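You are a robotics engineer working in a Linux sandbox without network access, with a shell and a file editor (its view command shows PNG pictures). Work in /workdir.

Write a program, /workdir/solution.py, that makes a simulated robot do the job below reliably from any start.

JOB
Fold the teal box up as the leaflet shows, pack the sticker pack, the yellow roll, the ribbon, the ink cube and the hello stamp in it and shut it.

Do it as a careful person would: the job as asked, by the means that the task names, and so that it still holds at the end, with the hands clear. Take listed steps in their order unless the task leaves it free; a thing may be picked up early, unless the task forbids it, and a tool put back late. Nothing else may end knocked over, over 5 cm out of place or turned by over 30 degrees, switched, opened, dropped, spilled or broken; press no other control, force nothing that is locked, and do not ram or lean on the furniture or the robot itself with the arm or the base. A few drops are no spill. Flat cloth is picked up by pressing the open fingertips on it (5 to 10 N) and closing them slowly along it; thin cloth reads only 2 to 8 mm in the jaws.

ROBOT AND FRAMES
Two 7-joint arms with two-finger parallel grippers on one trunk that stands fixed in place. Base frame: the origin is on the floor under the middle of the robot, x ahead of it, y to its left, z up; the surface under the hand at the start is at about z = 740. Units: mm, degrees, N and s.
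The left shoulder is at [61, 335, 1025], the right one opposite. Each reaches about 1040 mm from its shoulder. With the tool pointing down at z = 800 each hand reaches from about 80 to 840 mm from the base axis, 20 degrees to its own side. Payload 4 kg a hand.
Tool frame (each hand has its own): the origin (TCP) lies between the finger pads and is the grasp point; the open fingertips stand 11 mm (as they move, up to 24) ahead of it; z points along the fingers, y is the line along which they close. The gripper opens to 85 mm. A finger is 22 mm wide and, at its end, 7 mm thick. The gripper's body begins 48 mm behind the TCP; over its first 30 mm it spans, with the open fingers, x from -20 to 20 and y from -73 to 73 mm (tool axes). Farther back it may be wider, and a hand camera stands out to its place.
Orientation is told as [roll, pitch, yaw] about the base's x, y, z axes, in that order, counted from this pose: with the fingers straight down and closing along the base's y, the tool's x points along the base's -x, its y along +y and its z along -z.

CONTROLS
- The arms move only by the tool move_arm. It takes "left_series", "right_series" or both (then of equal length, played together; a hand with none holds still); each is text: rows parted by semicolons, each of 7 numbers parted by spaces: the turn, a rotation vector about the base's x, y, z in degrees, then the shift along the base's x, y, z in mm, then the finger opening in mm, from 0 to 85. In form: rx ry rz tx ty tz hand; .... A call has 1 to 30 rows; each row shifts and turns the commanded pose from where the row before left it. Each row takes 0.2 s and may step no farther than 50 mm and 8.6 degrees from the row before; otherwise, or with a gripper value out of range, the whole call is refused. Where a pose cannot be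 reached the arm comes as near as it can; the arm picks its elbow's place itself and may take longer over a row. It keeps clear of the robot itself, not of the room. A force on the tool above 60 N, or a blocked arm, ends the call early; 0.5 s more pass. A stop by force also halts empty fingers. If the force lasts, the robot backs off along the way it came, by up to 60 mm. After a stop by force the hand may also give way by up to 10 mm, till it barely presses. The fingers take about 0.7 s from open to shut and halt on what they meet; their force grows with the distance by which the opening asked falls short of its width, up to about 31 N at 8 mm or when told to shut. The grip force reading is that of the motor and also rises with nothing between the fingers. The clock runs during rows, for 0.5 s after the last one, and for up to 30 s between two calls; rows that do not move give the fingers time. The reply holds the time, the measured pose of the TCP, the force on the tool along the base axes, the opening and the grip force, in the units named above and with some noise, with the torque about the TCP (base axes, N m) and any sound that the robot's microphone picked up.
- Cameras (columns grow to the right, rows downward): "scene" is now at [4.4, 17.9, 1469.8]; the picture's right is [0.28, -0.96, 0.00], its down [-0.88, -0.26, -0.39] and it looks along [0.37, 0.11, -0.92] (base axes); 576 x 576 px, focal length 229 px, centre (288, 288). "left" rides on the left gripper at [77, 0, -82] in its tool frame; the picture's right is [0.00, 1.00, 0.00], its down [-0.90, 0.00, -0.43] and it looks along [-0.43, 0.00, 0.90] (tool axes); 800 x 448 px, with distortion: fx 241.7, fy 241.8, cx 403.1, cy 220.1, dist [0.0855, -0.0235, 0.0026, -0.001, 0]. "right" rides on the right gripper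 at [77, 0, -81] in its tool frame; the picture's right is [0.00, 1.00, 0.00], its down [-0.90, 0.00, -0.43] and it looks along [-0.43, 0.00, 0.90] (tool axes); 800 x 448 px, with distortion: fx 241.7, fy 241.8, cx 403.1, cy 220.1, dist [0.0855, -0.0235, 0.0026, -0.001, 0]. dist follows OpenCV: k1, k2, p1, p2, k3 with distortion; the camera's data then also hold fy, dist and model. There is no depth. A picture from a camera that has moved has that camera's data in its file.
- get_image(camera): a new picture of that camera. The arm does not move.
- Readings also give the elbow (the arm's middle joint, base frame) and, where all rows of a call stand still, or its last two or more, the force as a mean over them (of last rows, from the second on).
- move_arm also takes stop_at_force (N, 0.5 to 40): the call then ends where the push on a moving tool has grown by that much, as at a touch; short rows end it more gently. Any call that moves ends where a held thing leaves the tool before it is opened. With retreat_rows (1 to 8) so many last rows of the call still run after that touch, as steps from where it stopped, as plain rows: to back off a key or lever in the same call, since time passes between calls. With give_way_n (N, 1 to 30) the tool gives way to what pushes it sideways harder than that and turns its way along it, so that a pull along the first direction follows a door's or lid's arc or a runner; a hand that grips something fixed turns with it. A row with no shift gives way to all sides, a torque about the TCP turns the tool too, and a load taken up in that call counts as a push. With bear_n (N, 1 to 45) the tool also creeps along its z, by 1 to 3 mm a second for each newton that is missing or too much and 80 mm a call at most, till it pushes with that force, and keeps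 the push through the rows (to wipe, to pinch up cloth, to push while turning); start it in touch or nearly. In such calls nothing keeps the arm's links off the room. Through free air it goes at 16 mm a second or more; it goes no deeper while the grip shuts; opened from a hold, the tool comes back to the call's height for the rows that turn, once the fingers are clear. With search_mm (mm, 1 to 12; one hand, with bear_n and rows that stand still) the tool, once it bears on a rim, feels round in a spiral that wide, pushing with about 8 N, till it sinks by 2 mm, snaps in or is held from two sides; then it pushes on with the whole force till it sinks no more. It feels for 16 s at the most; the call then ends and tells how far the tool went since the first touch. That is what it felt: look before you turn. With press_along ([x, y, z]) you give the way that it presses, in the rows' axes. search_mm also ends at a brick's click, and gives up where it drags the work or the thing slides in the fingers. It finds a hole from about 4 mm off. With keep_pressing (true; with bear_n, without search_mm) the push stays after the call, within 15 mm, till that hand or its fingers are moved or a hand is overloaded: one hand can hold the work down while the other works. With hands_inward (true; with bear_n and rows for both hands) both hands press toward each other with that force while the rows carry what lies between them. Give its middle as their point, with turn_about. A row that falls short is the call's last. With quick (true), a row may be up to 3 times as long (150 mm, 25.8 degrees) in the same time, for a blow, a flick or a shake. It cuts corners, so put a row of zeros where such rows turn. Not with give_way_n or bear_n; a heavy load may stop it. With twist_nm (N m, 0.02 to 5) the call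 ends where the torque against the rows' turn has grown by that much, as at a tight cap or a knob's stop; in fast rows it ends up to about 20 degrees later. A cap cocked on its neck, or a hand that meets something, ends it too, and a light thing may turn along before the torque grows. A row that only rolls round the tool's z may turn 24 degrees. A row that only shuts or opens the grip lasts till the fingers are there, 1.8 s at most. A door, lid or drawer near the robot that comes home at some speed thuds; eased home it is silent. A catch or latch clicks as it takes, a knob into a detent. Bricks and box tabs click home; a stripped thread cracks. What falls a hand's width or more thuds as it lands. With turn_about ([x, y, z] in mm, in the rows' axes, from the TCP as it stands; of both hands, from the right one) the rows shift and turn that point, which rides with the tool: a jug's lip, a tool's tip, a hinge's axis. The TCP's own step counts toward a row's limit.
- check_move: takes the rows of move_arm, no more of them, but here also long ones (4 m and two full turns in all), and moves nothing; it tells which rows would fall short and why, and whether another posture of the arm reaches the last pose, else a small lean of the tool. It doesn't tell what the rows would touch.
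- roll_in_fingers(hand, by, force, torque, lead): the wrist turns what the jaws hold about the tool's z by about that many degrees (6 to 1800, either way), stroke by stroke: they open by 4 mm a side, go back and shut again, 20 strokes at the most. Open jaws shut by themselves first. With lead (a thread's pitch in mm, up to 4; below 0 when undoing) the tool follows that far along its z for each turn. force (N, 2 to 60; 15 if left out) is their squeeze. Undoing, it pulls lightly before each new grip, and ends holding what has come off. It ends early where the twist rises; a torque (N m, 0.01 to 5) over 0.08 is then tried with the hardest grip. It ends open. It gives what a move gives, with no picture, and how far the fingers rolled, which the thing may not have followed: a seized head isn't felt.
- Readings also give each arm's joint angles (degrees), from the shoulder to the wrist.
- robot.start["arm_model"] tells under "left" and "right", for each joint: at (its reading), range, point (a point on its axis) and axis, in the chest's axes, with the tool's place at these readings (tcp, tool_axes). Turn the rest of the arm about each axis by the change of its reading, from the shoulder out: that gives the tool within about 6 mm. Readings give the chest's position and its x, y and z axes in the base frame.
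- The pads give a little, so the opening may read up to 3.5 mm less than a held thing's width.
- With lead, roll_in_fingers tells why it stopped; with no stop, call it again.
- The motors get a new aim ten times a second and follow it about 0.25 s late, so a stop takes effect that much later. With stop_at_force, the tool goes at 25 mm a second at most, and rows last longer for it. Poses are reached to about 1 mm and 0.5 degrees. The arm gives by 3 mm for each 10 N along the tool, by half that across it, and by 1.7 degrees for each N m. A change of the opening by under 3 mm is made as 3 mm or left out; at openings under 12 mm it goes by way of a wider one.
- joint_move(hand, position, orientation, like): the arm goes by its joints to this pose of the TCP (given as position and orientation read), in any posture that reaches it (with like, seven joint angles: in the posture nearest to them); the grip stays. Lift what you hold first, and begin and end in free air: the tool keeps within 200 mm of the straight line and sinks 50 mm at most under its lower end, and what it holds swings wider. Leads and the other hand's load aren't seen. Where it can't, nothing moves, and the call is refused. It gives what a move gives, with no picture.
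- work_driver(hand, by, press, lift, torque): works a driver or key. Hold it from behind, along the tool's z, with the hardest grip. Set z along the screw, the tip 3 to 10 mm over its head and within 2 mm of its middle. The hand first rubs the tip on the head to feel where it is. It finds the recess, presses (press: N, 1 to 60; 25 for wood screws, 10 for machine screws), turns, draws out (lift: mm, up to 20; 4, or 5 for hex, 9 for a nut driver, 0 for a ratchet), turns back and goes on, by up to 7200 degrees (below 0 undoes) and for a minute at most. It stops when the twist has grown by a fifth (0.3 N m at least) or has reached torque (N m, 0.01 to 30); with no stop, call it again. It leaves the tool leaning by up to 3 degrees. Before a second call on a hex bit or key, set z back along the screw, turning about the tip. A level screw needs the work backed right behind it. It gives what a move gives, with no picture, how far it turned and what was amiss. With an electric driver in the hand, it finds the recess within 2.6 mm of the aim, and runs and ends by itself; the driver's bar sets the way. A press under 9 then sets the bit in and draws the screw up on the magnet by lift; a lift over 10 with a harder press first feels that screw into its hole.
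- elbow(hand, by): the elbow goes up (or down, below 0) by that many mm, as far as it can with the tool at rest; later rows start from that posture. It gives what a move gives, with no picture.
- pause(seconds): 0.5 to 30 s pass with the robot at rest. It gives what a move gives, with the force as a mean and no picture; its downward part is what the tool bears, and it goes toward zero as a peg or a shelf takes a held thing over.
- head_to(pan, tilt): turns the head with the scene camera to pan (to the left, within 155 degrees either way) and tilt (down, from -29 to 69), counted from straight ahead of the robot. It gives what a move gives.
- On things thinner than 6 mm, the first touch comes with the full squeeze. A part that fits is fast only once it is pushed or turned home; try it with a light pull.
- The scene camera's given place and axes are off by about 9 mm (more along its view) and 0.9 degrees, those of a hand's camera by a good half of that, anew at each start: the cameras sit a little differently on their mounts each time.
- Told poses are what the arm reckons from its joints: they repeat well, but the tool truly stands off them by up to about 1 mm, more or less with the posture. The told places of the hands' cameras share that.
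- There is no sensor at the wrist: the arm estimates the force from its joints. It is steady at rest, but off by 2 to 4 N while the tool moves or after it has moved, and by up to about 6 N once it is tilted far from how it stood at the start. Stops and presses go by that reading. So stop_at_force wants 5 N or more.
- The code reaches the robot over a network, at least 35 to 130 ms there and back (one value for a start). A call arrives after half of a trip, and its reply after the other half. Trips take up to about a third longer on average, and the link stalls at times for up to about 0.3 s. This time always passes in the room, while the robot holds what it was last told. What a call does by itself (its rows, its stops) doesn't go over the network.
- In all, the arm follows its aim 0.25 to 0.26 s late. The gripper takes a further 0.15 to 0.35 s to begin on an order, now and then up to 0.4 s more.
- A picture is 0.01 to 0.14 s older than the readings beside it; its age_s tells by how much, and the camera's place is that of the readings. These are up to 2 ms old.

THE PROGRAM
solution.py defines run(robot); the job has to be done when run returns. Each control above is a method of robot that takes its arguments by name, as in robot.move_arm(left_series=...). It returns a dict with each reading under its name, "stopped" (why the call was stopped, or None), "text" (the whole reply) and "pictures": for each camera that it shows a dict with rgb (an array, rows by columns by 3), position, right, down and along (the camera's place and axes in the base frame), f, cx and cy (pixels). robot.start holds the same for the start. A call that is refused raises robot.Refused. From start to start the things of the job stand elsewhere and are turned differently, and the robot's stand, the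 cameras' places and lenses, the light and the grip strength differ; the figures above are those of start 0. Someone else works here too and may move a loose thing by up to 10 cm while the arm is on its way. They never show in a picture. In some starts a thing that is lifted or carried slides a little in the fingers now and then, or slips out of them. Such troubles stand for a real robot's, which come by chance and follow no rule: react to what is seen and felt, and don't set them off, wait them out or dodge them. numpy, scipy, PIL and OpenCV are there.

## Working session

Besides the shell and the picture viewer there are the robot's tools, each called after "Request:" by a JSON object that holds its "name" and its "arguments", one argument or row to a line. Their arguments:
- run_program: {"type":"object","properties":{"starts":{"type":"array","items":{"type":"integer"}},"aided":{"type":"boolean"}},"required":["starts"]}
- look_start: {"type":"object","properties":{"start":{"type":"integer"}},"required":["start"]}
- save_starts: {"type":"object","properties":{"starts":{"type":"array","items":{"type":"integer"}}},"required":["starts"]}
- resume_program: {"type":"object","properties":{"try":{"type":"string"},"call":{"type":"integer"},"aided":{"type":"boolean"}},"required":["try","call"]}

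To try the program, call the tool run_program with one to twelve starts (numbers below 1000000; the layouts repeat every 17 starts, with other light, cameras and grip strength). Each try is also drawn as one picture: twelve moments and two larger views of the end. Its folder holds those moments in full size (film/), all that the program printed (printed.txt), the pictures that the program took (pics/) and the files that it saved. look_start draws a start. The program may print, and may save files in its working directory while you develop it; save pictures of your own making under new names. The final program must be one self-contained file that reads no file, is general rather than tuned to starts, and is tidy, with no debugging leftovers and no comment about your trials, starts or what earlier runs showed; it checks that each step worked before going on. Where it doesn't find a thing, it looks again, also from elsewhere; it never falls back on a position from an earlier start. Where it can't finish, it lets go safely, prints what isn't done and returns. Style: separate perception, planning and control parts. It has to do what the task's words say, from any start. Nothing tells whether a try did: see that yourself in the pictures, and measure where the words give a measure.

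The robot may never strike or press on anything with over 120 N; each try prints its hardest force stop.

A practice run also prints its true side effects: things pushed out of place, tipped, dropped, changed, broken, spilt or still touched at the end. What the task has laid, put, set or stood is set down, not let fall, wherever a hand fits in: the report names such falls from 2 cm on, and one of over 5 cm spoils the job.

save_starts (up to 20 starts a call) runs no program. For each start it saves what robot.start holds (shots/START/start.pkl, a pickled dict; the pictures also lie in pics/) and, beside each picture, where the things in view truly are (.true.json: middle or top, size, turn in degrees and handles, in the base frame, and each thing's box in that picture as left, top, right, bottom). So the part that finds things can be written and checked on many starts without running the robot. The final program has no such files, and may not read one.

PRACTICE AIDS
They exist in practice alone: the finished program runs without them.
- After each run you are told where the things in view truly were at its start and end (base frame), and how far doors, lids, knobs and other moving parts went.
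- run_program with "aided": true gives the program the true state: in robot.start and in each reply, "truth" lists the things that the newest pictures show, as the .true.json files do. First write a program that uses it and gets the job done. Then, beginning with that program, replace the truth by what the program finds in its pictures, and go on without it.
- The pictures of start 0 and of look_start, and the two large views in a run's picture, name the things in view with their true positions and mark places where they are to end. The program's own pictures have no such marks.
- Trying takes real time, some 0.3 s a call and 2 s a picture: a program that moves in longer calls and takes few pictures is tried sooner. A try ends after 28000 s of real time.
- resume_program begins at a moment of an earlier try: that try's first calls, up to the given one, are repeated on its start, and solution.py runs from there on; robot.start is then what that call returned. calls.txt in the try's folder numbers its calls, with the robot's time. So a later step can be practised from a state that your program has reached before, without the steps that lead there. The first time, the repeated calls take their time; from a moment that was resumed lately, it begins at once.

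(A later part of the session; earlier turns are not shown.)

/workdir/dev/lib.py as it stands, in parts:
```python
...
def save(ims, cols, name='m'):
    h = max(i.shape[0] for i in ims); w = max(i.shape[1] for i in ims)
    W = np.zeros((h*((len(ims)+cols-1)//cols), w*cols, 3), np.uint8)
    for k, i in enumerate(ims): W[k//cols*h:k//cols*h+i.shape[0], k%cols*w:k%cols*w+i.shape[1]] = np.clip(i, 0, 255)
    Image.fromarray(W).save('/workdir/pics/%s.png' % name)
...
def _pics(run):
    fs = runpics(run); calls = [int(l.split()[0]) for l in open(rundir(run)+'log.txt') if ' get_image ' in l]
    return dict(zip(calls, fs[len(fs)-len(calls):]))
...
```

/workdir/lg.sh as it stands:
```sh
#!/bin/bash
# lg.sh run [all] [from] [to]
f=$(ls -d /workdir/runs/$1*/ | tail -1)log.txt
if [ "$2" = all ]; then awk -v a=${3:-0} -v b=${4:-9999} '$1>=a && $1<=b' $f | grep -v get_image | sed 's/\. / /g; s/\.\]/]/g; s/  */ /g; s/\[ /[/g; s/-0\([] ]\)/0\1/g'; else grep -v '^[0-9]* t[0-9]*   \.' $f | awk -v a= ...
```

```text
truly, at the start (base frame, mm): teal box middle [408.0, -196.0, 741.0], turned 156.0 degrees; sticker pack middle [478.0, 44.0, 748.0], turned 147.0 degrees; teal box inside top [407.0, -198.0, 743.0], turned 156.0 degrees; yellow roll middle [325.0, 239.0, 751.0], turned -113.0 degrees; ribbon middle [500.0, 256.0, 749.0], turned 90.0 degrees; ink cube middle [299.0, 4.0, 749.0], turned 15.0 degrees; hello stamp middle [351.0, 89.0, 750.0], turned 57.0 degrees; teal box left side middle [507.0, -241.0, 741.0], turned to 0.0 degrees (shut 90.0, open 0.0); black thumb nut middle [500.0, 450.0, 867.0], turned -90.0 degrees; white drive gear middle [500.0, 450.0, 853.0], turned -90.0 degrees; teal box left back ear middle [464.0, -336.0, 741.0], turned to 0.0 degrees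 (shut 90.0, open 0.0); orange collar middle [500.0, 450.0, 841.0], turned -90.0 degrees; teal box left front ear middle [551.0, -144.0, 741.0], turned to -0.0 degrees (shut 90.0, open 0.0); ball bearing middle [500.0, 450.0, 829.0], turned -90.0 degrees; teal box back wall middle [365.0, -291.0, 741.0], turned to -0.0 degrees (shut 90.0, open 0.0); teal box front wall middle [450.0, -101.0, 741.0], turned to -0.0 degrees (shut 90.0, open 0.0)
truly, at the end (base frame, mm): teal box middle [429.0, -224.0, 741.0], turned -179.0 degrees; teal box inside top [429.0, -225.0, 743.0], turned -179.0 degrees; teal box wall top middle [427.0, -145.0, 787.0], turned to 80.0 degrees (shut 90.0, open 0.0); teal box front wall middle [427.0, -142.0, 764.0], turned to 89.4 degrees (shut 90.0, open 0.0); teal box lid flap middle [427.0, -153.0, 769.0], turned to 87.2 degrees (shut 90.0, open 0.0); teal box inner wall middle [427.0, -149.0, 766.0], turned to 99.0 degrees (shut 90.0, open 0.0); teal box left front ear middle [486.0, -144.0, 764.0], turned to 89.6 degrees (shut 90.0, open 0.0); teal box lid middle [429.0, -231.0, 787.0], turned to 92.3 degrees (shut 90.0, open 0.0); teal box right lid wing middle [348.0, -229.0, 770.0], turned to 93.5 degrees (shut 90.0, open 0.0); teal box left lid wing middle [510.0, -226.0, 770.0], turned to 93.6 degrees (shut 90.0, open 0.0); teal box right side middle [342.0, -225.0, 764.0], turned to 89.1 degrees (shut 90.0, open 0.0); teal box left side middle [516.0, -222.0, 764.0], turned to 89.1 degrees (shut 90.0, open 0.0); teal box back wall middle [430.0, -306.0, 764.0], turned to 87.3 degrees (shut 90.0, open 0.0); teal box leaflet middle [729.0, -140.0, 873.0], turned -90.0 degrees; new roller middle [450.0, 330.0, 754.0], turned -90.0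 degrees
truly, parts that move: teal box left side turns from 90 (shut) to 0 (open) degrees: 0 at the start, 0 to 152.6 on the way, 89.1 at the end; teal box left back ear turns from 90 (shut) to 0 (open) degrees: 0 at the start, -49.8 to 157.8 on the way, 89.3 at the end; teal box left front ear turns from 90 (shut) to 0 (open) degrees: -0 at the start, -49.9 to 152.3 on the way, 89.6 at the end; teal box back wall turns from 90 (shut) to 0 (open) degrees: -0 at the start, -0.7 to 91.2 on the way, 87.3 at the end; teal box front wall turns from 90 (shut) to 0 (open) degrees: -0 at the start, -0.1 to 107.9 on the way, 89.4 at the end; teal box lid turns from 90 (shut) to 0 (open) degrees: -0 at the start, -0.3 to 92.3 on the way, 92.3 at the end; teal box inner wall turns from 90 (shut) to 0 (open) degrees: 0 at the start, 0 to 122.6 on the way, 99 at the end; teal box wall top turns from 90 (shut) to 0 (open) degrees: -0 at the start, -0 to 81.2 on the way, 80 at the end
locking the front wall: the doubled wall is not between the fingers
done t=905

start 64: the program ran to its end; ended at 982 s after 394 calls; force stops 0; side effects: none; picture: runs/080_start64/film.png
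truly, at the start (base frame, mm): teal box middle [374.0, -216.0, 741.0], turned -173.0 degrees; sticker pack middle [414.0, 206.0, 748.0], turned 61.0 degrees; teal box inside top [374.0, -218.0, 743.0], turned -173.0 degrees; yellow roll middle [475.0, -36.0, 751.0], turned 17.0 degrees; ribbon middle [324.0, 239.0, 749.0], turned -87.0 degrees; ink cube middle [481.0, 41.0, 749.0], turned -17.0 degrees; hello stamp middle [305.0, 64.0, 750.0], turned -106.0 degrees; black thumb nut middle [500.0, 400.0, 867.0], turned -90.0 degrees; white drive gear middle [500.0, 400.0, 853.0], turned -90.0 degrees; orange collar middle [500.0, 400.0, 841.0], turned -90.0 degrees; ball bearing middle [500.0, 400.0, 829.0], turned -90.0 degrees; brass sleeve middle [500.0, 400.0, 815.0], turned -90.0 degrees; green guide wheel middle [500.0, 400.0, 801.0], turned -90.0 degrees; new roller middle [450.0, 280.0, 754.0], turned -90.0 degrees; worn roller middle [500.0, 400.0, 782.0], turned -90.0 degrees; teal box left front ear middle [469.0, -97.0, 741.0], turned to -0.0 degrees (shut 90.0, open 0.0)
truly, at the end (base frame, mm): teal box middle [425.0, -237.0, 741.0], turned -179.0 degrees; teal box inside top [425.0, -238.0, 743.0], turned -179.0 degrees; teal box wall top middle [424.0, -158.0, 787.0], turned to 81.5 degrees (shut 90.0, open 0.0); teal box front wall middle [424.0, -155.0, 764.0], turned to 89.4 degrees (shut 90.0, open 0.0); teal box lid flap middle [424.0, -166.0, 769.0], turned to 87.3 degrees (shut 90.0, open 0.0); teal box inner wall middle [424.0, -162.0, 765.0], turned to 97.5 degrees (shut 90.0, open 0.0); teal box left front ear middle [482.0, -157.0, 764.0], turned to 89.6 degrees (shut 90.0, open 0.0); teal box lid middle [425.0, -244.0, 787.0],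 turned to 92.2 degrees (shut 90.0, open 0.0); teal box left lid wing middle [505.0, -239.0, 770.0], turned to 99.0 degrees (shut 90.0, open 0.0); teal box right lid wing middle [344.0, -242.0, 770.0], turned to 91.3 degrees (shut 90.0, open 0.0); teal box right side middle [338.0, -238.0, 764.0], turned to 89.0 degrees (shut 90.0, open 0.0); teal box left side middle [512.0, -235.0, 764.0], turned to 89.0 degrees (shut 90.0, open 0.0); teal box back wall middle [427.0, -319.0, 764.0], turned to 87.4 degrees (shut 90.0, open 0.0); teal box leaflet middle [716.0, -228.0, 873.0], turned -94.0 degrees; new roller middle [450.0, 280.0, 754.0], turned -90.0 degrees
truly, parts that move: teal box left front ear turns from 90 (shut) to 0 (open) degrees: -0 at the start, -40.1 to 152.7 on the way, 89.6 at the end; teal box lid turns from 90 (shut) to 0 (open) degrees: 0 at the start, -0.4 to 92.2 on the way, 92.2 at the end; teal box back wall turns from 90 (shut) to 0 (open) degrees: -0 at the start, -0.6 to 90.8 on the way, 87.4 at the end; teal box inner wall turns from 90 (shut) to 0 (open) degrees: 0 at the start, 0 to 122.6 on the way, 97.5 at the end; teal box wall top turns from 90 (shut) to 0 (open) degrees: -0 at the start, -0 to 82.7 on the way, 81.5 at the end; teal box right lid wing turns from 90 (shut) to 0 (open) degrees: 0 at the start, 0 to 163.1 on the way, 91.3 at the end; teal box front wall turns from 90 (shut) to 0 (open) degrees: -0 at the start, -0.2 to 108.6 on the way, 89.4 at the end; teal box left lid wing turns from 90 (shut) to 0 (open) degrees: 0 at the start, 0 to 170.7 on the way, 99 at the end
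locking the front wall: the doubled wall is not between the fingers
packing the sticker pack: it is not between the fingers
done t=982

start 65: the program ran to its end; ended at 938 s after 377 calls; force stops 0; side effects: none; picture: runs/080_start65/film.png
truly, at the start (base frame, mm): teal box middle [493.0, -213.0, 741.0], turned 179.0 degrees; sticker pack middle [442.0, 82.0, 748.0], turned -137.0 degrees; teal box inside top [493.0, -215.0, 743.0], turned 179.0 degrees; yellow roll middle [559.0, 100.0, 751.0], turned 87.0 degrees; ribbon middle [347.0, 65.0, 749.0], turned 105.0 degrees; ink cube middle [412.0, 184.0, 749.0], turned 37.0 degrees; hello stamp middle [506.0, 185.0, 750.0], turned -159.0 degrees; black thumb nut middle [550.0, 400.0, 867.0], turned -90.0 degrees; white drive gear middle [550.0, 400.0, 853.0], turned -90.0 degrees; new roller middle [500.0, 280.0, 754.0], turned -90.0 degrees; orange collar middle [550.0, 400.0, 841.0], turned -90.0 degrees; ball bearing middle [550.0, 400.0, 829.0], turned -90.0 degrees; brass sleeve middle [550.0, 400.0, 815.0], turned -90.0 degrees; green guide wheel middle [550.0, 400.0, 801.0], turned -90.0 degrees; worn roller middle [550.0, 400.0, 782.0], turned -90.0 degrees; teal box back wall middle [492.0, -318.0, 741.0], turned to -0.0 degrees (shut 90.0, open 0.0)
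truly, at the end (base frame, mm): teal box middle [439.0, -223.0, 741.0], turned -175.0 degrees; teal box inside top [439.0, -225.0, 743.0], turned -175.0 degrees; teal box wall top middle [432.0, -145.0, 787.0], turned to 80.9 degrees (shut 90.0, open 0.0); teal box front wall middle [432.0, -142.0, 764.0], turned to 89.4 degrees (shut 90.0, open 0.0); teal box inner wall middle [433.0, -149.0, 765.0], turned to 98.1 degrees (shut 90.0, open 0.0); teal box lid flap middle [433.0, -153.0, 768.0], turned to 87.1 degrees (shut 90.0, open 0.0); teal box left front ear middle [490.0, -140.0, 764.0], turned to 89.6 degrees (shut 90.0, open 0.0); teal box lid middle [440.0, -230.0, 786.0], turned to 92.5 degrees (shut 90.0, open 0.0); teal box right lid wing middle [361.0, -234.0, 769.0], turned to 99.6 degrees (shut 90.0, open 0.0); teal box left lid wing middle [521.0, -220.0, 769.0], turned to 91.1 degrees (shut 90.0, open 0.0); teal box right side middle [353.0, -231.0, 764.0], turned to 89.1 degrees (shut 90.0, open 0.0); teal box left side middle [526.0, -216.0, 764.0], turned to 89.1 degrees (shut 90.0, open 0.0); teal box back wall middle [447.0, -306.0, 764.0], turned to 87.6 degrees (shut 90.0, open 0.0); teal box leaflet middle [763.0, -223.0, 873.0], turned -93.0 degrees; new roller middle [500.0, 280.0, 754.0], turned -90.0 degrees
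truly, parts that move: teal box back wall turns from 90 (shut) to 0 (open) degrees: -0 at the start, -0.7 to 90.9 on the way, 87.6 at the end; teal box lid turns from 90 (shut) to 0 (open) degrees: 0 at the start, -0.3 to 92.5 on the way, 92.5 at the end; teal box inner wall turns from 90 (shut) to 0 (open) degrees: 0 at the start, 0 to 122.3 on the way, 98.1 at the end; teal box wall top turns from 90 (shut) to 0 (open) degrees: -0 at the start, -0 to 82.3 on the way, 80.9 at the end; teal box left lid wing turns from 90 (shut) to 0 (open) degrees: 0 at the start, 0 to 163.3 on the way, 91.1 at the end; teal box front wall turns from 90 (shut) to 0 (open) degrees: -0 at the start, -0.1 to 107.5 on the way, 89.4 at the end; teal box left back ear turns from 90 (shut) to 0 (open) degrees: 0 at the start, -33.8 to 155.8 on the way, 89.8 at the end; teal box right lid wing turns from 90 (shut) to 0 (open) degrees: 0 at the start, 0 to 172 on the way, 99.6 at the end
locking the front wall: the doubled wall is not between the fingers
done t=937

start 66: the program ran to its end; ended at 964 s after 391 calls; force stops 0; side effects: none; picture: runs/080_start66/film.png
truly, at the start (base frame, mm): teal box middle [437.0, -235.0, 741.0], turned -164.0 degrees; sticker pack middle [641.0, -11.0, 748.0], turned 162.0 degrees; teal box inside top [438.0, -237.0, 743.0], turned -164.0 degrees; yellow roll middle [566.0, 181.0, 751.0], turned -138.0 degrees; ribbon middle [472.0, 50.0, 749.0], turned 95.0 degrees; ink cube middle [356.0, 71.0, 749.0], turned 51.0 degrees; hello stamp middle [445.0, 236.0, 750.0], turned 106.0 degrees; black thumb nut middle [550.0, 350.0, 867.0], turned -90.0 degrees; white drive gear middle [550.0, 350.0, 853.0], turned -90.0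 degrees; orange collar middle [550.0, 350.0, 841.0], turned -90.0 degrees; ball bearing middle [550.0, 350.0, 829.0], turned -90.0 degrees; teal box left side middle [542.0, -205.0, 741.0], turned to 0.0 degrees (shut 90.0, open 0.0); brass sleeve middle [550.0, 350.0, 815.0], turned -90.0 degrees; new roller middle [500.0, 230.0, 754.0], turned -90.0 degrees; teal box left back ear middle [570.0, -305.0, 741.0], turned to 0.0 degrees (shut 90.0, open 0.0); teal box left front ear middle [513.0, -103.0, 741.0], turned to -0.0 degrees (shut 90.0, open 0.0)
truly, at the end (base frame, mm): teal box inside top [448.0, -232.0, 743.0], turned -178.0 degrees; teal box wall top middle [444.0, -152.0, 787.0], turned to 80.1 degrees (shut 90.0, open 0.0); teal box front wall middle [444.0, -149.0, 764.0], turned to 89.4 degrees (shut 90.0, open 0.0); teal box inner wall middle [445.0, -156.0, 766.0], turned to 98.8 degrees (shut 90.0, open 0.0); teal box lid flap middle [445.0, -160.0, 769.0], turned to 87.3 degrees (shut 90.0, open 0.0); teal box left front ear middle [503.0, -150.0, 764.0], turned to 89.6 degrees (shut 90.0, open 0.0); teal box lid middle [448.0, -237.0, 787.0], turned to 92.3 degrees (shut 90.0, open 0.0); teal box right lid wing middle [366.0, -238.0, 770.0], turned to 92.0 degrees (shut 90.0, open 0.0); teal box left lid wing middle [530.0, -231.0, 770.0], turned to 89.7 degrees (shut 90.0, open 0.0); teal box right side middle [361.0, -234.0, 764.0], turned to 89.1 degrees (shut 90.0, open 0.0); teal box left side middle [534.0, -227.0, 764.0], turned to 89.1 degrees (shut 90.0, open 0.0); teal box back wall middle [451.0, -313.0, 764.0], turned to 87.5 degrees (shut 90.0, open 0.0); new roller middle [500.0, 230.0, 754.0], turned -90.0 degrees; teal box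 leaflet middle [750.0, -287.0, 873.0], turned -88.0 degrees; worn roller middle [550.0, 350.0, 782.0], turned -90.0 degrees
truly, parts that move: teal box left side turns from 90 (shut) to 0 (open) degrees: 0 at the start, 0 to 155.3 on the way, 89.1 at the end; teal box left back ear turns from 90 (shut) to 0 (open) degrees: 0 at the start, -59.3 to 158.1 on the way, 89.6 at the end; teal box left front ear turns from 90 (shut) to 0 (open) degrees: -0 at the start, -59.3 to 152.6 on the way, 89.6 at the end; teal box lid turns from 90 (shut) to 0 (open) degrees: 0 at the start, -0.3 to 92.3 on the way, 92.3 at the end; teal box back wall turns from 90 (shut) to 0 (open) degrees: -0 at the start, -0.7 to 91.1 on the way, 87.5 at the end; teal box inner wall turns from 90 (shut) to 0 (open) degrees: 0 at the start, 0 to 123.5 on the way, 98.8 at the end; teal box wall top turns from 90 (shut) to 0 (open) degrees: -0 at the start, -0 to 81.6 on the way, 80.1 at the end; teal box right lid wing turns from 90 (shut) to 0 (open) degrees: 0 at the start, 0 to 164.6 on the way, 92 at the end
locking the front wall: the inner wall is caught on its way down
locking the front wall: the inner wall is caught on its way down
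done t=964

start 67: the program ran to its end; ended at 799 s after 338 calls; force stops 0; side effects: none; picture: runs/080_start67/film.png
truly, at the start (base frame, mm): teal box middle [475.0, -252.0, 741.0], turned 171.0 degrees; sticker pack middle [491.0, 104.0, 748.0], turned 77.0 degrees; teal box inside top [475.0, -254.0, 743.0], turned 171.0 degrees; yellow roll middle [652.0, -9.0, 751.0], turned 153.0 degrees; ribbon middle [571.0, 28.0, 749.0], turned -2.0 degrees; ink cube middle [336.0, 105.0, 749.0], turned -53.0 degrees; hello stamp middle [368.0, 4.0, 750.0], turned 11.0 degrees; teal box leaflet middle [724.0, -314.0, 873.0], turned -92.0 degrees; teal box left back ear middle [568.0, -371.0, 741.0], turned to 0.0 degrees (shut 90.0, open 0.0); teal box left lid wing middle [543.0, -471.0, 741.0], turned to 0.0 degrees (shut 90.0, open 0.0); teal box left side middle [583.0, -269.0, 741.0], turned to 0.0 degrees (shut 90.0, open 0.0); teal box back wall middle [460.0, -355.0, 741.0], turned to -0.0 degrees (shut 90.0, open 0.0); black thumb nut middle [500.0, 350.0, 867.0], turned -90.0 degrees; teal box lid middle [445.0, -453.0, 741.0], turned to 0.0 degrees (shut 90.0, open 0.0); white drive gear middle [500.0, 350.0, 853.0], turned -90.0 degrees; orange collar middle [500.0, 350.0, 841.0], turned -90.0 degrees
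truly, at the end (base frame, mm): teal box middle [415.0, -225.0, 741.0], turned -179.0 degrees; teal box inside top [415.0, -227.0, 743.0], turned -179.0 degrees; teal box wall top middle [414.0, -147.0, 787.0], turned to 79.7 degrees (shut 90.0, open 0.0); teal box front wall middle [414.0, -143.0, 764.0], turned to 89.4 degrees (shut 90.0, open 0.0); teal box lid flap middle [414.0, -155.0, 770.0], turned to 87.2 degrees (shut 90.0, open 0.0); teal box inner wall middle [414.0, -150.0, 766.0], turned to 99.3 degrees (shut 90.0, open 0.0); teal box left front ear middle [472.0, -146.0, 764.0], turned to 89.6 degrees (shut 90.0, open 0.0); teal box lid middle [415.0, -232.0, 787.0], turned to 92.3 degrees (shut 90.0, open 0.0); teal box right lid wing middle [334.0, -230.0, 770.0], turned to 92.4 degrees (shut 90.0, open 0.0); teal box right side middle [328.0, -226.0, 764.0], turned to 89.0 degrees (shut 90.0, open 0.0); teal box left lid wing middle [496.0, -228.0, 770.0], turned to 91.7 degrees (shut 90.0, open 0.0); teal box left side middle [502.0, -224.0, 764.0], turned to 89.0 degrees (shut 90.0, open 0.0); teal box back wall middle [416.0, -308.0, 764.0], turned to 87.2 degrees (shut 90.0, open 0.0); new roller middle [450.0, 230.0, 754.0], turned -90.0 degrees; teal box leaflet middle [724.0, -314.0, 873.0], turned -92.0 degrees; black thumb nut middle [500.0, 350.0, 867.0], turned -90.0 degrees
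truly, parts that move: teal box left back ear turns from 90 (shut) to 0 (open) degrees: 0 at the start, -48.6 to 156.7 on the way, 89.3 at the end; teal box left lid wing turns from 90 (shut) to 0 (open) degrees: 0 at the start, 0 to 164.4 on the way, 91.7 at the end; teal box left side turns from 90 (shut) to 0 (open) degrees: 0 at the start, 0 to 152.2 on the way, 89 at the end; teal box back wall turns from 90 (shut) to 0 (open) degrees: -0 at the start, -0.6 to 91.1 on the way, 87.2 at the end; teal box lid turns from 90 (shut) to 0 (open) degrees: 0 at the start, -0.3 to 92.3 on the way, 92.3 at the end; teal box inner wall turns from 90 (shut) to 0 (open) degrees: 0 at the start, 0 to 125.4 on the way, 99.3 at the end; teal box wall top turns from 90 (shut) to 0 (open) degrees: -0 at the start, -0 to 81.1 on the way, 79.7 at the end; teal box front wall turns from 90 (shut) to 0 (open) degrees: -0 at the start, -0.2 to 90.7 on the way, 89.4 at the end
packing the ribbon: it is not between the fingers
done t=799

start 68: the program ran to its end; ended at 804 s after 340 calls; force stops 0; side effects: none; picture: runs/080_start68/film.png
truly, at the start (base frame, mm): teal box middle [409.0, -108.0, 741.0], turned 165.0 degrees; sticker pack middle [490.0, 136.0, 748.0], turned -57.0 degrees; teal box inside top [408.0, -110.0, 743.0], turned 165.0 degrees; yellow roll middle [479.0, 246.0, 751.0], turned 138.0 degrees; ribbon middle [314.0, 105.0, 749.0], turned -25.0 degrees; ink cube middle [368.0, 170.0, 749.0], turned 170.0 degrees; hello stamp middle [319.0, 335.0, 750.0], turned 14.0 degrees; black thumb nut middle [500.0, 500.0, 867.0], turned -90.0 degrees; white drive gear middle [500.0, 500.0, 853.0], turned -90.0 degrees; green guide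 wheel middle [500.0, 500.0, 801.0], turned -90.0 degrees; worn roller middle [500.0, 500.0, 782.0], turned -90.0 degrees; feed spindle leaflet middle [729.0, 500.0, 873.0], turned -90.0 degrees; new roller middle [450.0, 380.0, 754.0], turned -90.0 degrees; teal box leaflet middle [699.0, -93.0, 873.0], turned -94.0 degrees; teal box left side middle [514.0, -137.0, 741.0], turned to 0.0 degrees (shut 90.0, open 0.0); teal box left back ear middle [487.0, -237.0, 741.0], turned to 0.0 degrees (shut 90.0, open 0.0)
truly, at the end (base frame, mm): teal box middle [412.0, -232.0, 741.0], turned 180.0 degrees; teal box inside top [412.0, -234.0, 743.0], turned 180.0 degrees; teal box wall top middle [413.0, -154.0, 787.0], turned to 80.6 degrees (shut 90.0, open 0.0); teal box front wall middle [413.0, -151.0, 764.0], turned to 89.4 degrees (shut 90.0, open 0.0); teal box lid flap middle [413.0, -162.0, 770.0], turned to 87.4 degrees (shut 90.0, open 0.0); teal box inner wall middle [413.0, -158.0, 765.0], turned to 98.4 degrees (shut 90.0, open 0.0); teal box left front ear middle [471.0, -154.0, 764.0], turned to 89.6 degrees (shut 90.0, open 0.0); teal box lid middle [412.0, -239.0, 787.0], turned to 92.1 degrees (shut 90.0, open 0.0); teal box right lid wing middle [331.0, -236.0, 770.0], turned to 91.7 degrees (shut 90.0, open 0.0); teal box left lid wing middle [492.0, -237.0, 770.0], turned to 99.2 degrees (shut 90.0, open 0.0); teal box right side middle [325.0, -232.0, 764.0], turned to 89.0 degrees (shut 90.0, open 0.0); teal box left side middle [499.0, -233.0, 764.0], turned to 89.0 degrees (shut 90.0, open 0.0); teal box back wall middle [412.0, -315.0, 764.0], turned to 87.4 degrees (shut 90.0, open 0.0); teal box leaflet middle [699.0, -93.0, 873.0], turned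 -94.0 degrees
truly, parts that move: teal box left side turns from 90 (shut) to 0 (open) degrees: 0 at the start, 0 to 151.7 on the way, 89 at the end; teal box left back ear turns from 90 (shut) to 0 (open) degrees: 0 at the start, -46.9 to 157.6 on the way, 89.3 at the end; teal box inner wall turns from 90 (shut) to 0 (open) degrees: 0 at the start, 0 to 123.8 on the way, 98.4 at the end; teal box wall top turns from 90 (shut) to 0 (open) degrees: -0 at the start, -0 to 82.1 on the way, 80.6 at the end; teal box lid turns from 90 (shut) to 0 (open) degrees: 0 at the start, -0.2 to 92.1 on the way, 92.1 at the end; teal box back wall turns from 90 (shut) to 0 (open) degrees: -0 at the start, -0.5 to 91.2 on the way, 87.4 at the end; teal box front wall turns from 90 (shut) to 0 (open) degrees: -0 at the start, -0.2 to 90.8 on the way, 89.4 at the end; teal box right lid wing turns from 90 (shut) to 0 (open) degrees: 0 at the start, 0 to 163.9 on the way, 91.7 at the end
done t=803

start 69: the program ran to its end; ended at 825 s after 351 calls; force stops 0; side effects: none; picture: runs/080_start69/film.png
truly, at the start (base frame, mm): teal box middle [402.0, -199.0, 741.0], turned 170.0 degrees; sticker pack middle [590.0, 133.0, 748.0], turned -83.0 degrees; teal box inside top [401.0, -201.0, 743.0], turned 170.0 degrees; yellow roll middle [290.0, 123.0, 751.0], turned -173.0 degrees; ribbon middle [481.0, 64.0, 749.0], turned 157.0 degrees; ink cube middle [654.0, 103.0, 749.0], turned 2.0 degrees; hello stamp middle [401.0, 202.0, 750.0], turned -180.0 degrees; black thumb nut middle [500.0, 400.0, 867.0], turned -90.0 degrees; new roller middle [450.0, 280.0, 754.0], turned -90.0 degrees; white drive gear middle [500.0, 400.0, 853.0], turned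 -90.0 degrees; orange collar middle [500.0, 400.0, 841.0], turned -90.0 degrees; teal box front wall middle [420.0, -97.0, 741.0], turned to -0.0 degrees (shut 90.0, open 0.0); ball bearing middle [500.0, 400.0, 829.0], turned -90.0 degrees; teal box left side middle [509.0, -219.0, 741.0], turned to 0.0 degrees (shut 90.0, open 0.0); teal box wall top middle [425.0, -71.0, 741.0], turned to -0.0 degrees (shut 90.0, open 0.0); brass sleeve middle [500.0, 400.0, 815.0], turned -90.0 degrees
truly, at the end (base frame, mm): teal box middle [394.0, -365.0, 741.0], turned 166.0 degrees; sticker pack middle [431.0, -345.0, 751.0], turned -13.0 degrees; teal box inside top [394.0, -367.0, 743.0], turned 166.0 degrees; yellow roll middle [369.0, -397.0, 754.0], turned 176.0 degrees; ribbon middle [350.0, -350.0, 752.0], turned 147.0 degrees; ink cube middle [361.0, -306.0, 752.0], turned -13.0 degrees; hello stamp middle [401.0, 202.0, 750.0], turned -178.0 degrees; teal box lid flap middle [336.0, -597.0, 879.0], turned to 54.3 degrees (shut 90.0, open 0.0); teal box wall top middle [413.0, -289.0, 787.0], turned to 79.9 degrees (shut 90.0, open 0.0); teal box inner wall middle [412.0, -292.0, 766.0], turned to 99.0 degrees (shut 90.0, open 0.0); teal box left lid wing middle [431.0, -550.0, 830.0], turned to 92.3 degrees (shut 90.0, open 0.0); teal box front wall middle [414.0, -286.0, 764.0], turned to 89.4 degrees (shut 90.0, open 0.0); teal box right side middle [310.0, -344.0, 764.0], turned to 88.7 degrees (shut 90.0, open 0.0); teal box lid middle [350.0, -538.0, 815.0], turned to -0.8 degrees (shut 90.0, open 0.0); teal box left front ear middle [470.0, -303.0, 765.0], turned to 89.6 degrees (shut 90.0, open 0.0); teal box right lid wing middle [273.0, -510.0, 830.0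], turned to 90.5 degrees (shut 90.0, open 0.0)
truly, parts that move: teal box front wall turns from 90 (shut) to 0 (open) degrees: -0 at the start, -0.2 to 90.7 on the way, 89.4 at the end; teal box left side turns from 90 (shut) to 0 (open) degrees: 0 at the start, 0 to 148.9 on the way, 88.7 at the end; teal box wall top turns from 90 (shut) to 0 (open) degrees: -0 at the start, -0 to 98.5 on the way, 79.9 at the end; teal box lid turns from 90 (shut) to 0 (open) degrees: 0 at the start, -0.8 to 1.3 on the way, -0.8 at the end; teal box back wall turns from 90 (shut) to 0 (open) degrees: -0 at the start, -0.1 to 90.9 on the way, 37.6 at the end; teal box inner wall turns from 90 (shut) to 0 (open) degrees: 0 at the start, 0 to 110.3 on the way, 99 at the end; teal box right lid wing turns from 90 (shut) to 0 (open) degrees: 0 at the start, 0 to 160.7 on the way, 90.5 at the end; teal box left lid wing turns from 90 (shut) to 0 (open) degrees: 0 at the start, 0 to 163.6 on the way, 92.3 at the end
packing the hello stamp: the box is not where it was
Stopped at packing the hello stamp a pose was out of reach
drawing back: a pose was out of reach

start 70: the program ran to its end; ended at 835 s after 350 calls; force stops 0; side effects: none; picture: runs/080_start70/film.png
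truly, at the start (base frame, mm): teal box middle [365.0, -180.0, 741.0], turned 176.0 degrees; sticker pack middle [609.0, 106.0, 748.0], turned 28.0 degrees; teal box inside top [365.0, -181.0, 743.0], turned 176.0 degrees; yellow roll middle [395.0, 116.0, 751.0], turned -44.0 degrees; ribbon middle [499.0, 210.0, 749.0], turned 63.0 degrees; ink cube middle [414.0, 37.0, 749.0], turned 133.0 degrees; hello stamp middle [321.0, 75.0, 750.0], turned -177.0 degrees; black thumb nut middle [500.0, 400.0, 867.0], turned -90.0 degrees; white drive gear middle [500.0, 400.0, 853.0], turned -90.0 degrees; orange collar middle [500.0, 400.0, 841.0], turned -90.0 degrees; ball bearing middle [500.0, 400.0, 829.0], turned -90.0 degrees; brass sleeve middle [500.0, 400.0, 815.0], turned -90.0 degrees; new roller middle [450.0, 280.0, 754.0], turned -90.0 degrees; green guide wheel middle [500.0, 400.0, 801.0], turned -90.0 degrees; worn roller middle [500.0, 400.0, 782.0], turned -90.0 degrees; teal box left back ear middle [467.0, -291.0, 741.0], turned to 0.0 degrees (shut 90.0, open 0.0)
truly, at the end (base frame, mm): teal box middle [425.0, -228.0, 741.0], turned -178.0 degrees; teal box inside top [425.0, -230.0, 743.0], turned -178.0 degrees; teal box wall top middle [422.0, -150.0, 787.0], turned to 81.1 degrees (shut 90.0, open 0.0); teal box front wall middle [422.0, -146.0, 764.0], turned to 89.4 degrees (shut 90.0, open 0.0); teal box lid flap middle [422.0, -158.0, 770.0], turned to 87.5 degrees (shut 90.0, open 0.0); teal box inner wall middle [422.0, -153.0, 765.0], turned to 97.8 degrees (shut 90.0, open 0.0); teal box left front ear middle [480.0, -148.0, 764.0], turned to 89.6 degrees (shut 90.0, open 0.0); teal box lid middle [425.0, -235.0, 787.0], turned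 to 92.0 degrees (shut 90.0, open 0.0); teal box right lid wing middle [343.0, -235.0, 770.0], turned to 89.7 degrees (shut 90.0, open 0.0); teal box left lid wing middle [506.0, -229.0, 770.0], turned to 91.1 degrees (shut 90.0, open 0.0); teal box right side middle [338.0, -231.0, 764.0], turned to 89.0 degrees (shut 90.0, open 0.0); teal box left side middle [511.0, -225.0, 764.0], turned to 89.0 degrees (shut 90.0, open 0.0); teal box back wall middle [427.0, -311.0, 764.0], turned to 87.5 degrees (shut 90.0, open 0.0); teal box leaflet middle [713.0, -249.0, 873.0], turned -84.0 degrees; new roller middle [450.0, 280.0, 754.0], turned -90.0 degrees
truly, parts that move: teal box left back ear turns from 90 (shut) to 0 (open) degrees: 0 at the start, -38.4 to 155.9 on the way, 89.4 at the end; teal box lid turns from 90 (shut) to 0 (open) degrees: 0 at the start, -0.2 to 92 on the way, 92 at the end; teal box back wall turns from 90 (shut) to 0 (open) degrees: -0 at the start, -0.6 to 91.3 on the way, 87.5 at the end; teal box inner wall turns from 90 (shut) to 0 (open) degrees: 0 at the start, 0 to 124.6 on the way, 97.8 at the end; teal box wall top turns from 90 (shut) to 0 (open) degrees: -0 at the start, -0 to 82.5 on the way, 81.1 at the end; teal box left lid wing turns from 90 (shut) to 0 (open) degrees: 0 at the start, 0 to 163.3 on the way, 91.1 at the end; teal box front wall turns from 90 (shut) to 0 (open) degrees: -0 at the start, -0.2 to 90.6 on the way, 89.4 at the end; teal box right lid wing turns from 90 (shut) to 0 (open) degrees: 0 at the start, 0 to 160.7 on the way, 89.7 at the end
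packing the sticker pack: it slipped out of the fingers
done t=835

start 72: the program ran to its end; ended at 851 s after 358 calls; force stops 0; side effects: none; picture: runs/080_start72/film.png
truly, at the start (base frame, mm): teal box middle [334.0, -246.0, 741.0], turned 174.0 degrees; sticker pack middle [455.0, 145.0, 748.0], turned -26.0 degrees; teal box inside top [334.0, -247.0, 743.0], turned 174.0 degrees; yellow roll middle [429.0, -4.0, 751.0], turned -74.0 degrees; ribbon middle [294.0, 213.0, 749.0], turned 107.0 degrees; ink cube middle [487.0, 256.0, 749.0], turned -124.0 degrees; hello stamp middle [365.0, 143.0, 750.0], turned -179.0 degrees; teal box leaflet middle [659.0, -166.0, 873.0], turned -84.0 degrees; black thumb nut middle [450.0, 400.0, 867.0], turned -90.0 degrees; white drive gear middle [450.0, 400.0, 853.0], turned -90.0 degrees; teal box left side middle [443.0, -256.0, 741.0], turned to 0.0 degrees (shut 90.0, open 0.0); orange collar middle [450.0, 400.0, 841.0], turned -90.0 degrees; teal box left front ear middle [453.0, -150.0, 741.0], turned to -0.0 degrees (shut 90.0, open 0.0); ball bearing middle [450.0, 400.0, 829.0], turned -90.0 degrees; brass sleeve middle [450.0, 400.0, 815.0], turned -90.0 degrees; green guide wheel middle [450.0, 400.0, 801.0], turned -90.0 degrees
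truly, at the end (base frame, mm): teal box middle [381.0, -244.0, 741.0], turned 180.0 degrees; teal box inside top [381.0, -245.0, 743.0], turned 180.0 degrees; teal box wall top middle [381.0, -165.0, 787.0], turned to 80.5 degrees (shut 90.0, open 0.0); teal box front wall middle [381.0, -162.0, 764.0], turned to 89.4 degrees (shut 90.0, open 0.0); teal box lid flap middle [381.0, -173.0, 770.0], turned to 87.4 degrees (shut 90.0, open 0.0); teal box inner wall middle [381.0, -169.0, 765.0], turned to 98.5 degrees (shut 90.0, open 0.0); teal box left front ear middle [439.0, -166.0, 764.0], turned to 89.6 degrees (shut 90.0, open 0.0); teal box lid middle [381.0, -251.0, 787.0], turned to 92.1 degrees (shut 90.0, open 0.0); teal box right lid wing middle [301.0, -247.0, 770.0], turned to 98.8 degrees (shut 90.0, open 0.0); teal box right side middle [294.0, -243.0, 764.0], turned to 89.0 degrees (shut 90.0, open 0.0); teal box left lid wing middle [462.0, -248.0, 770.0], turned to 91.7 degrees (shut 90.0, open 0.0); teal box left side middle [468.0, -244.0, 764.0], turned to 89.0 degrees (shut 90.0, open 0.0); teal box back wall middle [380.0, -326.0, 764.0], turned to 87.4 degrees (shut 90.0, open 0.0); teal box leaflet middle [659.0, -166.0, 873.0], turned -84.0 degrees; new roller middle [400.0, 280.0, 754.0], turned -90.0 degrees
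truly, parts that move: teal box left side turns from 90 (shut) to 0 (open) degrees: 0 at the start, 0 to 157.3 on the way, 89 at the end; teal box left front ear turns from 90 (shut) to 0 (open) degrees: -0 at the start, -65.9 to 152.8 on the way, 89.6 at the end; teal box lid turns from 90 (shut) to 0 (open) degrees: 0 at the start, -0.2 to 92.1 on the way, 92.1 at the end; teal box back wall turns from 90 (shut) to 0 (open) degrees: -0 at the start, -0.3 to 91.3 on the way, 87.4 at the end; teal box inner wall turns from 90 (shut) to 0 (open) degrees: 0 at the start, 0 to 127.4 on the way, 98.5 at the end; teal box wall top turns from 90 (shut) to 0 (open) degrees: -0 at the start, -0 to 82.3 on the way, 80.5 at the end; teal box left lid wing turns from 90 (shut) to 0 (open) degrees: 0 at the start, 0 to 164.5 on the way, 91.7 at the end; teal box front wall turns from 90 (shut) to 0 (open) degrees: -0 at the start, -0.2 to 90.6 on the way, 89.4 at the end
packing the sticker pack: it is not between the fingers
done t=851
```

```bash
cd /workdir && W=330 ./lg.sh 080_start69 all 318 360 | sed 's/right_joint angles[^]]*\]//; s/, approached as far as the arm can//; s/ fs .* back / back /; s/ near side=.*inner=[0-9.]*//; s/ front=.*inner=[0-9.]*//' | cut -c1-250
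```

```text
318 t763 fly 1418 l [22 434 106] F[2 0 0] w52.4 r [-56 -324 260] F[1 -2 3] w0.0 j22,67 
319 t764 pick 1928 l [22 434 60] F[1 0 -2] w52.4 r [-56 -324 260] F[1 -1 3] w0.0 j12,67 
320 t766 pick 1929 l [22 435 32] F[2 0 -1] w52.4 r [-56 -324 260] F[1 -1 3] w0.0 j6,67 
321 t768 pick 1931 l [22 435 32] F[1 0 -1] w30.4 r [-56 -324 260] F[1 -1 3] w0.0 j6,67 
322 t769 place 1941 l [21 435 67] F[3 -1 -2] w30.4 r [-56 -324 260] F[1 -1 3] w0.0 j14,67 
323 t773 fly 1418 l [46 -33 86] F[3 -2 -2] w30.0 r [-56 -324 260] F[0 0 2] w0.0 j64,67 
324 t773 M 0.04 all 0.04 [408.9 -231.5 5.2] err [14.9 133.5 19.2] back 39/39 flap 53/54 fw 90/92 nw 91/91
324 t773 !! packing the hello stamp: the box is not where it was
325 t777 put_back 1964 l [22 435 51] F[2 -1 -2] w30.0 r [-56 -324 260] F[1 -1 2] w0.0 j10,67 
326 t779 put_back 1966 l [22 434 42] F[2 0 0] w30.0 r [-56 -324 260] F[1 0 1] w0.0 j9,67 stopped in row 2 (left hand): the force on the tool changed by as much as was asked; the commanded pose now lies on the row's line, as far along as the tool got 
327 t780 unload 1955 l [22 434 42] F[2 0 -1] w51.6 r [-56 -324 260] F[1 0 1] w0.0 j9,67 
328 t782 unload 1956 l [21 434 90] F[2 1 -4] w51.6 r [-56 -324 260] F[1 0 1] w0.0 j18,67 
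329 t784 release 1611 l [21 434 210] F[3 -1 -2] w51.6 r [-56 -324 260] F[0 0 2] w0.0 j44,67 
330 t786 fly 1418 l [0 150 210] F[2 0 0] w0.0 r [-1 -170 210] F[1 1 2] w0.0 j69,57 
332 t786 M 0.06 0.02 all 0.04 [407.7 -232.8 4.3] err [13.7 132.2 18.3] back 39/38 flap 53/54 fw 90/92 nw 91/90
333 t792 fly 1418 l [34 794 259] F[2 0 -2] w0.0 r [0 -170 210] F[0 -1 2] w0.0 j67,57 
334 t794 fly 1418 l [34 793 260] F[0 0 -1] w0.0 r [-57 -325 260] F[0 1 1] w0.0 j67,67 
336 t800 fly 1418 l [-1 151 210] F[2 1 0] w0.0 r [0 -170 210] F[0 1 0] w0.0 j98,57 
338 t800 M 0.42 0.20 all 0.30 [383.6 -407.1 -13.6] err [-10.4 -42.1 0.4] back 37/38 flap 53/54 fw 91/92 nw 92/90
339 t806 fly 1418 l [-191 951 259] F[2 1 -3] w0.0 r [0 -170 210] F[1 1 0] w0.0 j67,57 
340 t808 fly 1418 l [-191 951 259] F[1 1 -3] w0.0 r [22 -150 260] F[1 1 0] w0.0 j67,67 
341 t809 head_to {'pan': 0, 'tilt': 62} pic 80
343 t814 fly 1418 l [-1 149 211] F[1 1 -2] w0.0 r [0 -170 210] F[0 0 2] w0.0 j89,56 
345 t814 M 0.85 0.85 all 0.87 [394.1 -365.4 -13.8] err [0.1 -0.4 0.2] back 37/38 flap 54/54 fw 92/92 nw 91/90
346 t817 fly 1418 l [1 151 211] F[1 1 -2] w0.0 r [33 -192 259] F[0 -1 1] w0.0 j89,67 
347 t819 fly 1418 l [-33 49 169] F[2 0 -2] w85.2 r [32 -192 260] F[0 0 2] w0.0 j103,67 left_joint angles: [63.8, 74.2, -2.5, 1.2, 2.6, 103.9, -63.9] left hand out of reach: row 5 (row 5: joint 4 at its end (1 is at the shoulder); 
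348 t821 fly 1418 l [-35 45 166] F[2 1 -1] w85.2 r [32 -192 260] F[0 0 2] w0.0 j103,67 left_joint angles: [64.2, 74.5, -2.4, 1.2, 2.6, 103.4, -64.3] left hand out of reach: row 1 (row 1: joint 4 at its end (1 is at the shoulder); 
348 t821 !! Stopped at packing the hello stamp a pose was out of reach
349 t822 release 1611 l [-36 46 181] F[1 1 -2] w85.2 r [32 -192 260] F[0 0 2] w0.0 j103,67 left_joint angles: [64.2, 72.8, -0.7, 2.3, 1.0, 103.5, -64.3] left hand out of reach: row 2 (row 2: joint 4 at its end (1 is at the shoulde
350 t824 release 1611 l [-37 47 188] F[2 0 -1] w85.2 r [32 -192 260] F[0 0 2] w0.0 j104,67 left_joint angles: [64.2, 72.7, -0.7, 1.2, 0.9, 104.7, -64.2] left hand out of reach: row 1 (row 1: joint 4 at its end (1 is at the shoulde
351 t825 release 1611 l [-38 48 194] F[2 0 -2] w85.2 r [32 -192 260] F[0 0 2] w0.0 j105,67 left_joint angles: [64.2, 72.2, -0.7, 1.2, 0.9, 105.0, -64.2] left hand out of reach: row 1 (row 1: joint 4 at its end (1 is at the shoulde
351 t825 !! drawing back: a pose was out of reach
```

```bash
cd /workdir && W=330 ./lg.sh 080_start69 all 306 318 | sed 's/right_joint angles[^]]*\]//; s/, approached as far as the arm can//; s/ fs .* back / back /; s/ near side=.*inner=[0-9.]*//; s/ front=.*inner=[0-9.]*//' | cut -c1-200; cat > /tmp/t.py <<'E'
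exec(open('/workdir/dev/lib.py').read())
P=_pics('080_start69'); ks=[k for k in P if 305<k<333]; print(ks)
save([cv2.resize(np.array(Image.open(P[k]).convert('RGB')),(600,336)) for k in ks[:6]],2)
E
python3 /tmp/t.py
```

```text
306 t738 pick 1931 l [270 315 32] F[2 0 -2] w32.8 r [-56 -324 260] F[0 0 1] w0.0 j62,67 
307 t739 place 1941 l [269 315 68] F[1 0 -1] w32.8 r [-56 -324 260] F[0 -1 1] w0.0 j66,67 
308 t744 fly 1418 l [-44 44 86] F[2 -1 -1] w32.8 r [-56 -324 260] F[0 0 2] w0.0 j62,67 
309 t744 M 0.79 all 0.79 [409.8 -232.5 4.5] err [-0.2 0.5 0.5] back 39/39 flap 53/54 fw 90/92 nw 91/91
310 t746 place 1947 l [-45 44 86] F[2 -1 -1] w32.8 r [-55 -324 260] F[0 0 2] w0.0 j62,67 
311 t748 place 1948 l [-44 44 35] F[2 0 2] w32.8 r [-55 -324 260] F[0 0 2] w0.0 j56,67 
312 t751 unload 1955 l [-44 44 35] F[2 0 -2] w40.0 r [-55 -324 260] F[0 0 2] w0.0 j56,67 
313 t752 unload 1956 l [-45 44 90] F[2 -1 -2] w40.0 r [-55 -324 260] F[0 0 2] w0.0 j62,67 
314 t756 fly 1418 l [-44 -1 150] F[2 0 0] w85.2 r [-55 -324 260] F[0 0 2] w0.0 j75,67 
315 t756 M 0.87 all 0.87 [409.6 -232.4 4.7] err [-0.4 0.6 0.7] back 39/39 flap 53/54 fw 90/92 nw 91/91
315 t756 T left ribbon [-47.5 0 -4.7] e[-1.7 0.7 0 ] cube [-44.5 43 -90.2] e[-0.2 -0.2 0.5] roll [-18.1 -41.1 -4.7] e[-1.1 0.2 0 ] pack [31.9 21.7 -0.2] e[-1.4 0.9 0.5]
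315 t756 ===== 11 packing the hello stamp
316 t761 fly 1418 l [21 437 106] F[2 -1 -1] w52.4 r [-56 -324 260] F[1 -2 3] w0.0 j22,67 
317 t761 T left stamp [25.3 434.6 -3.2] e[-1.6 0.8 1.5]
318 t763 fly 1418 l [22 434 106] F[2 0 0] w52.4 r [-56 -324 260] F[1 -2 3] w0.0 j22,67 
[309, 315, 317, 324, 331, 332]
```

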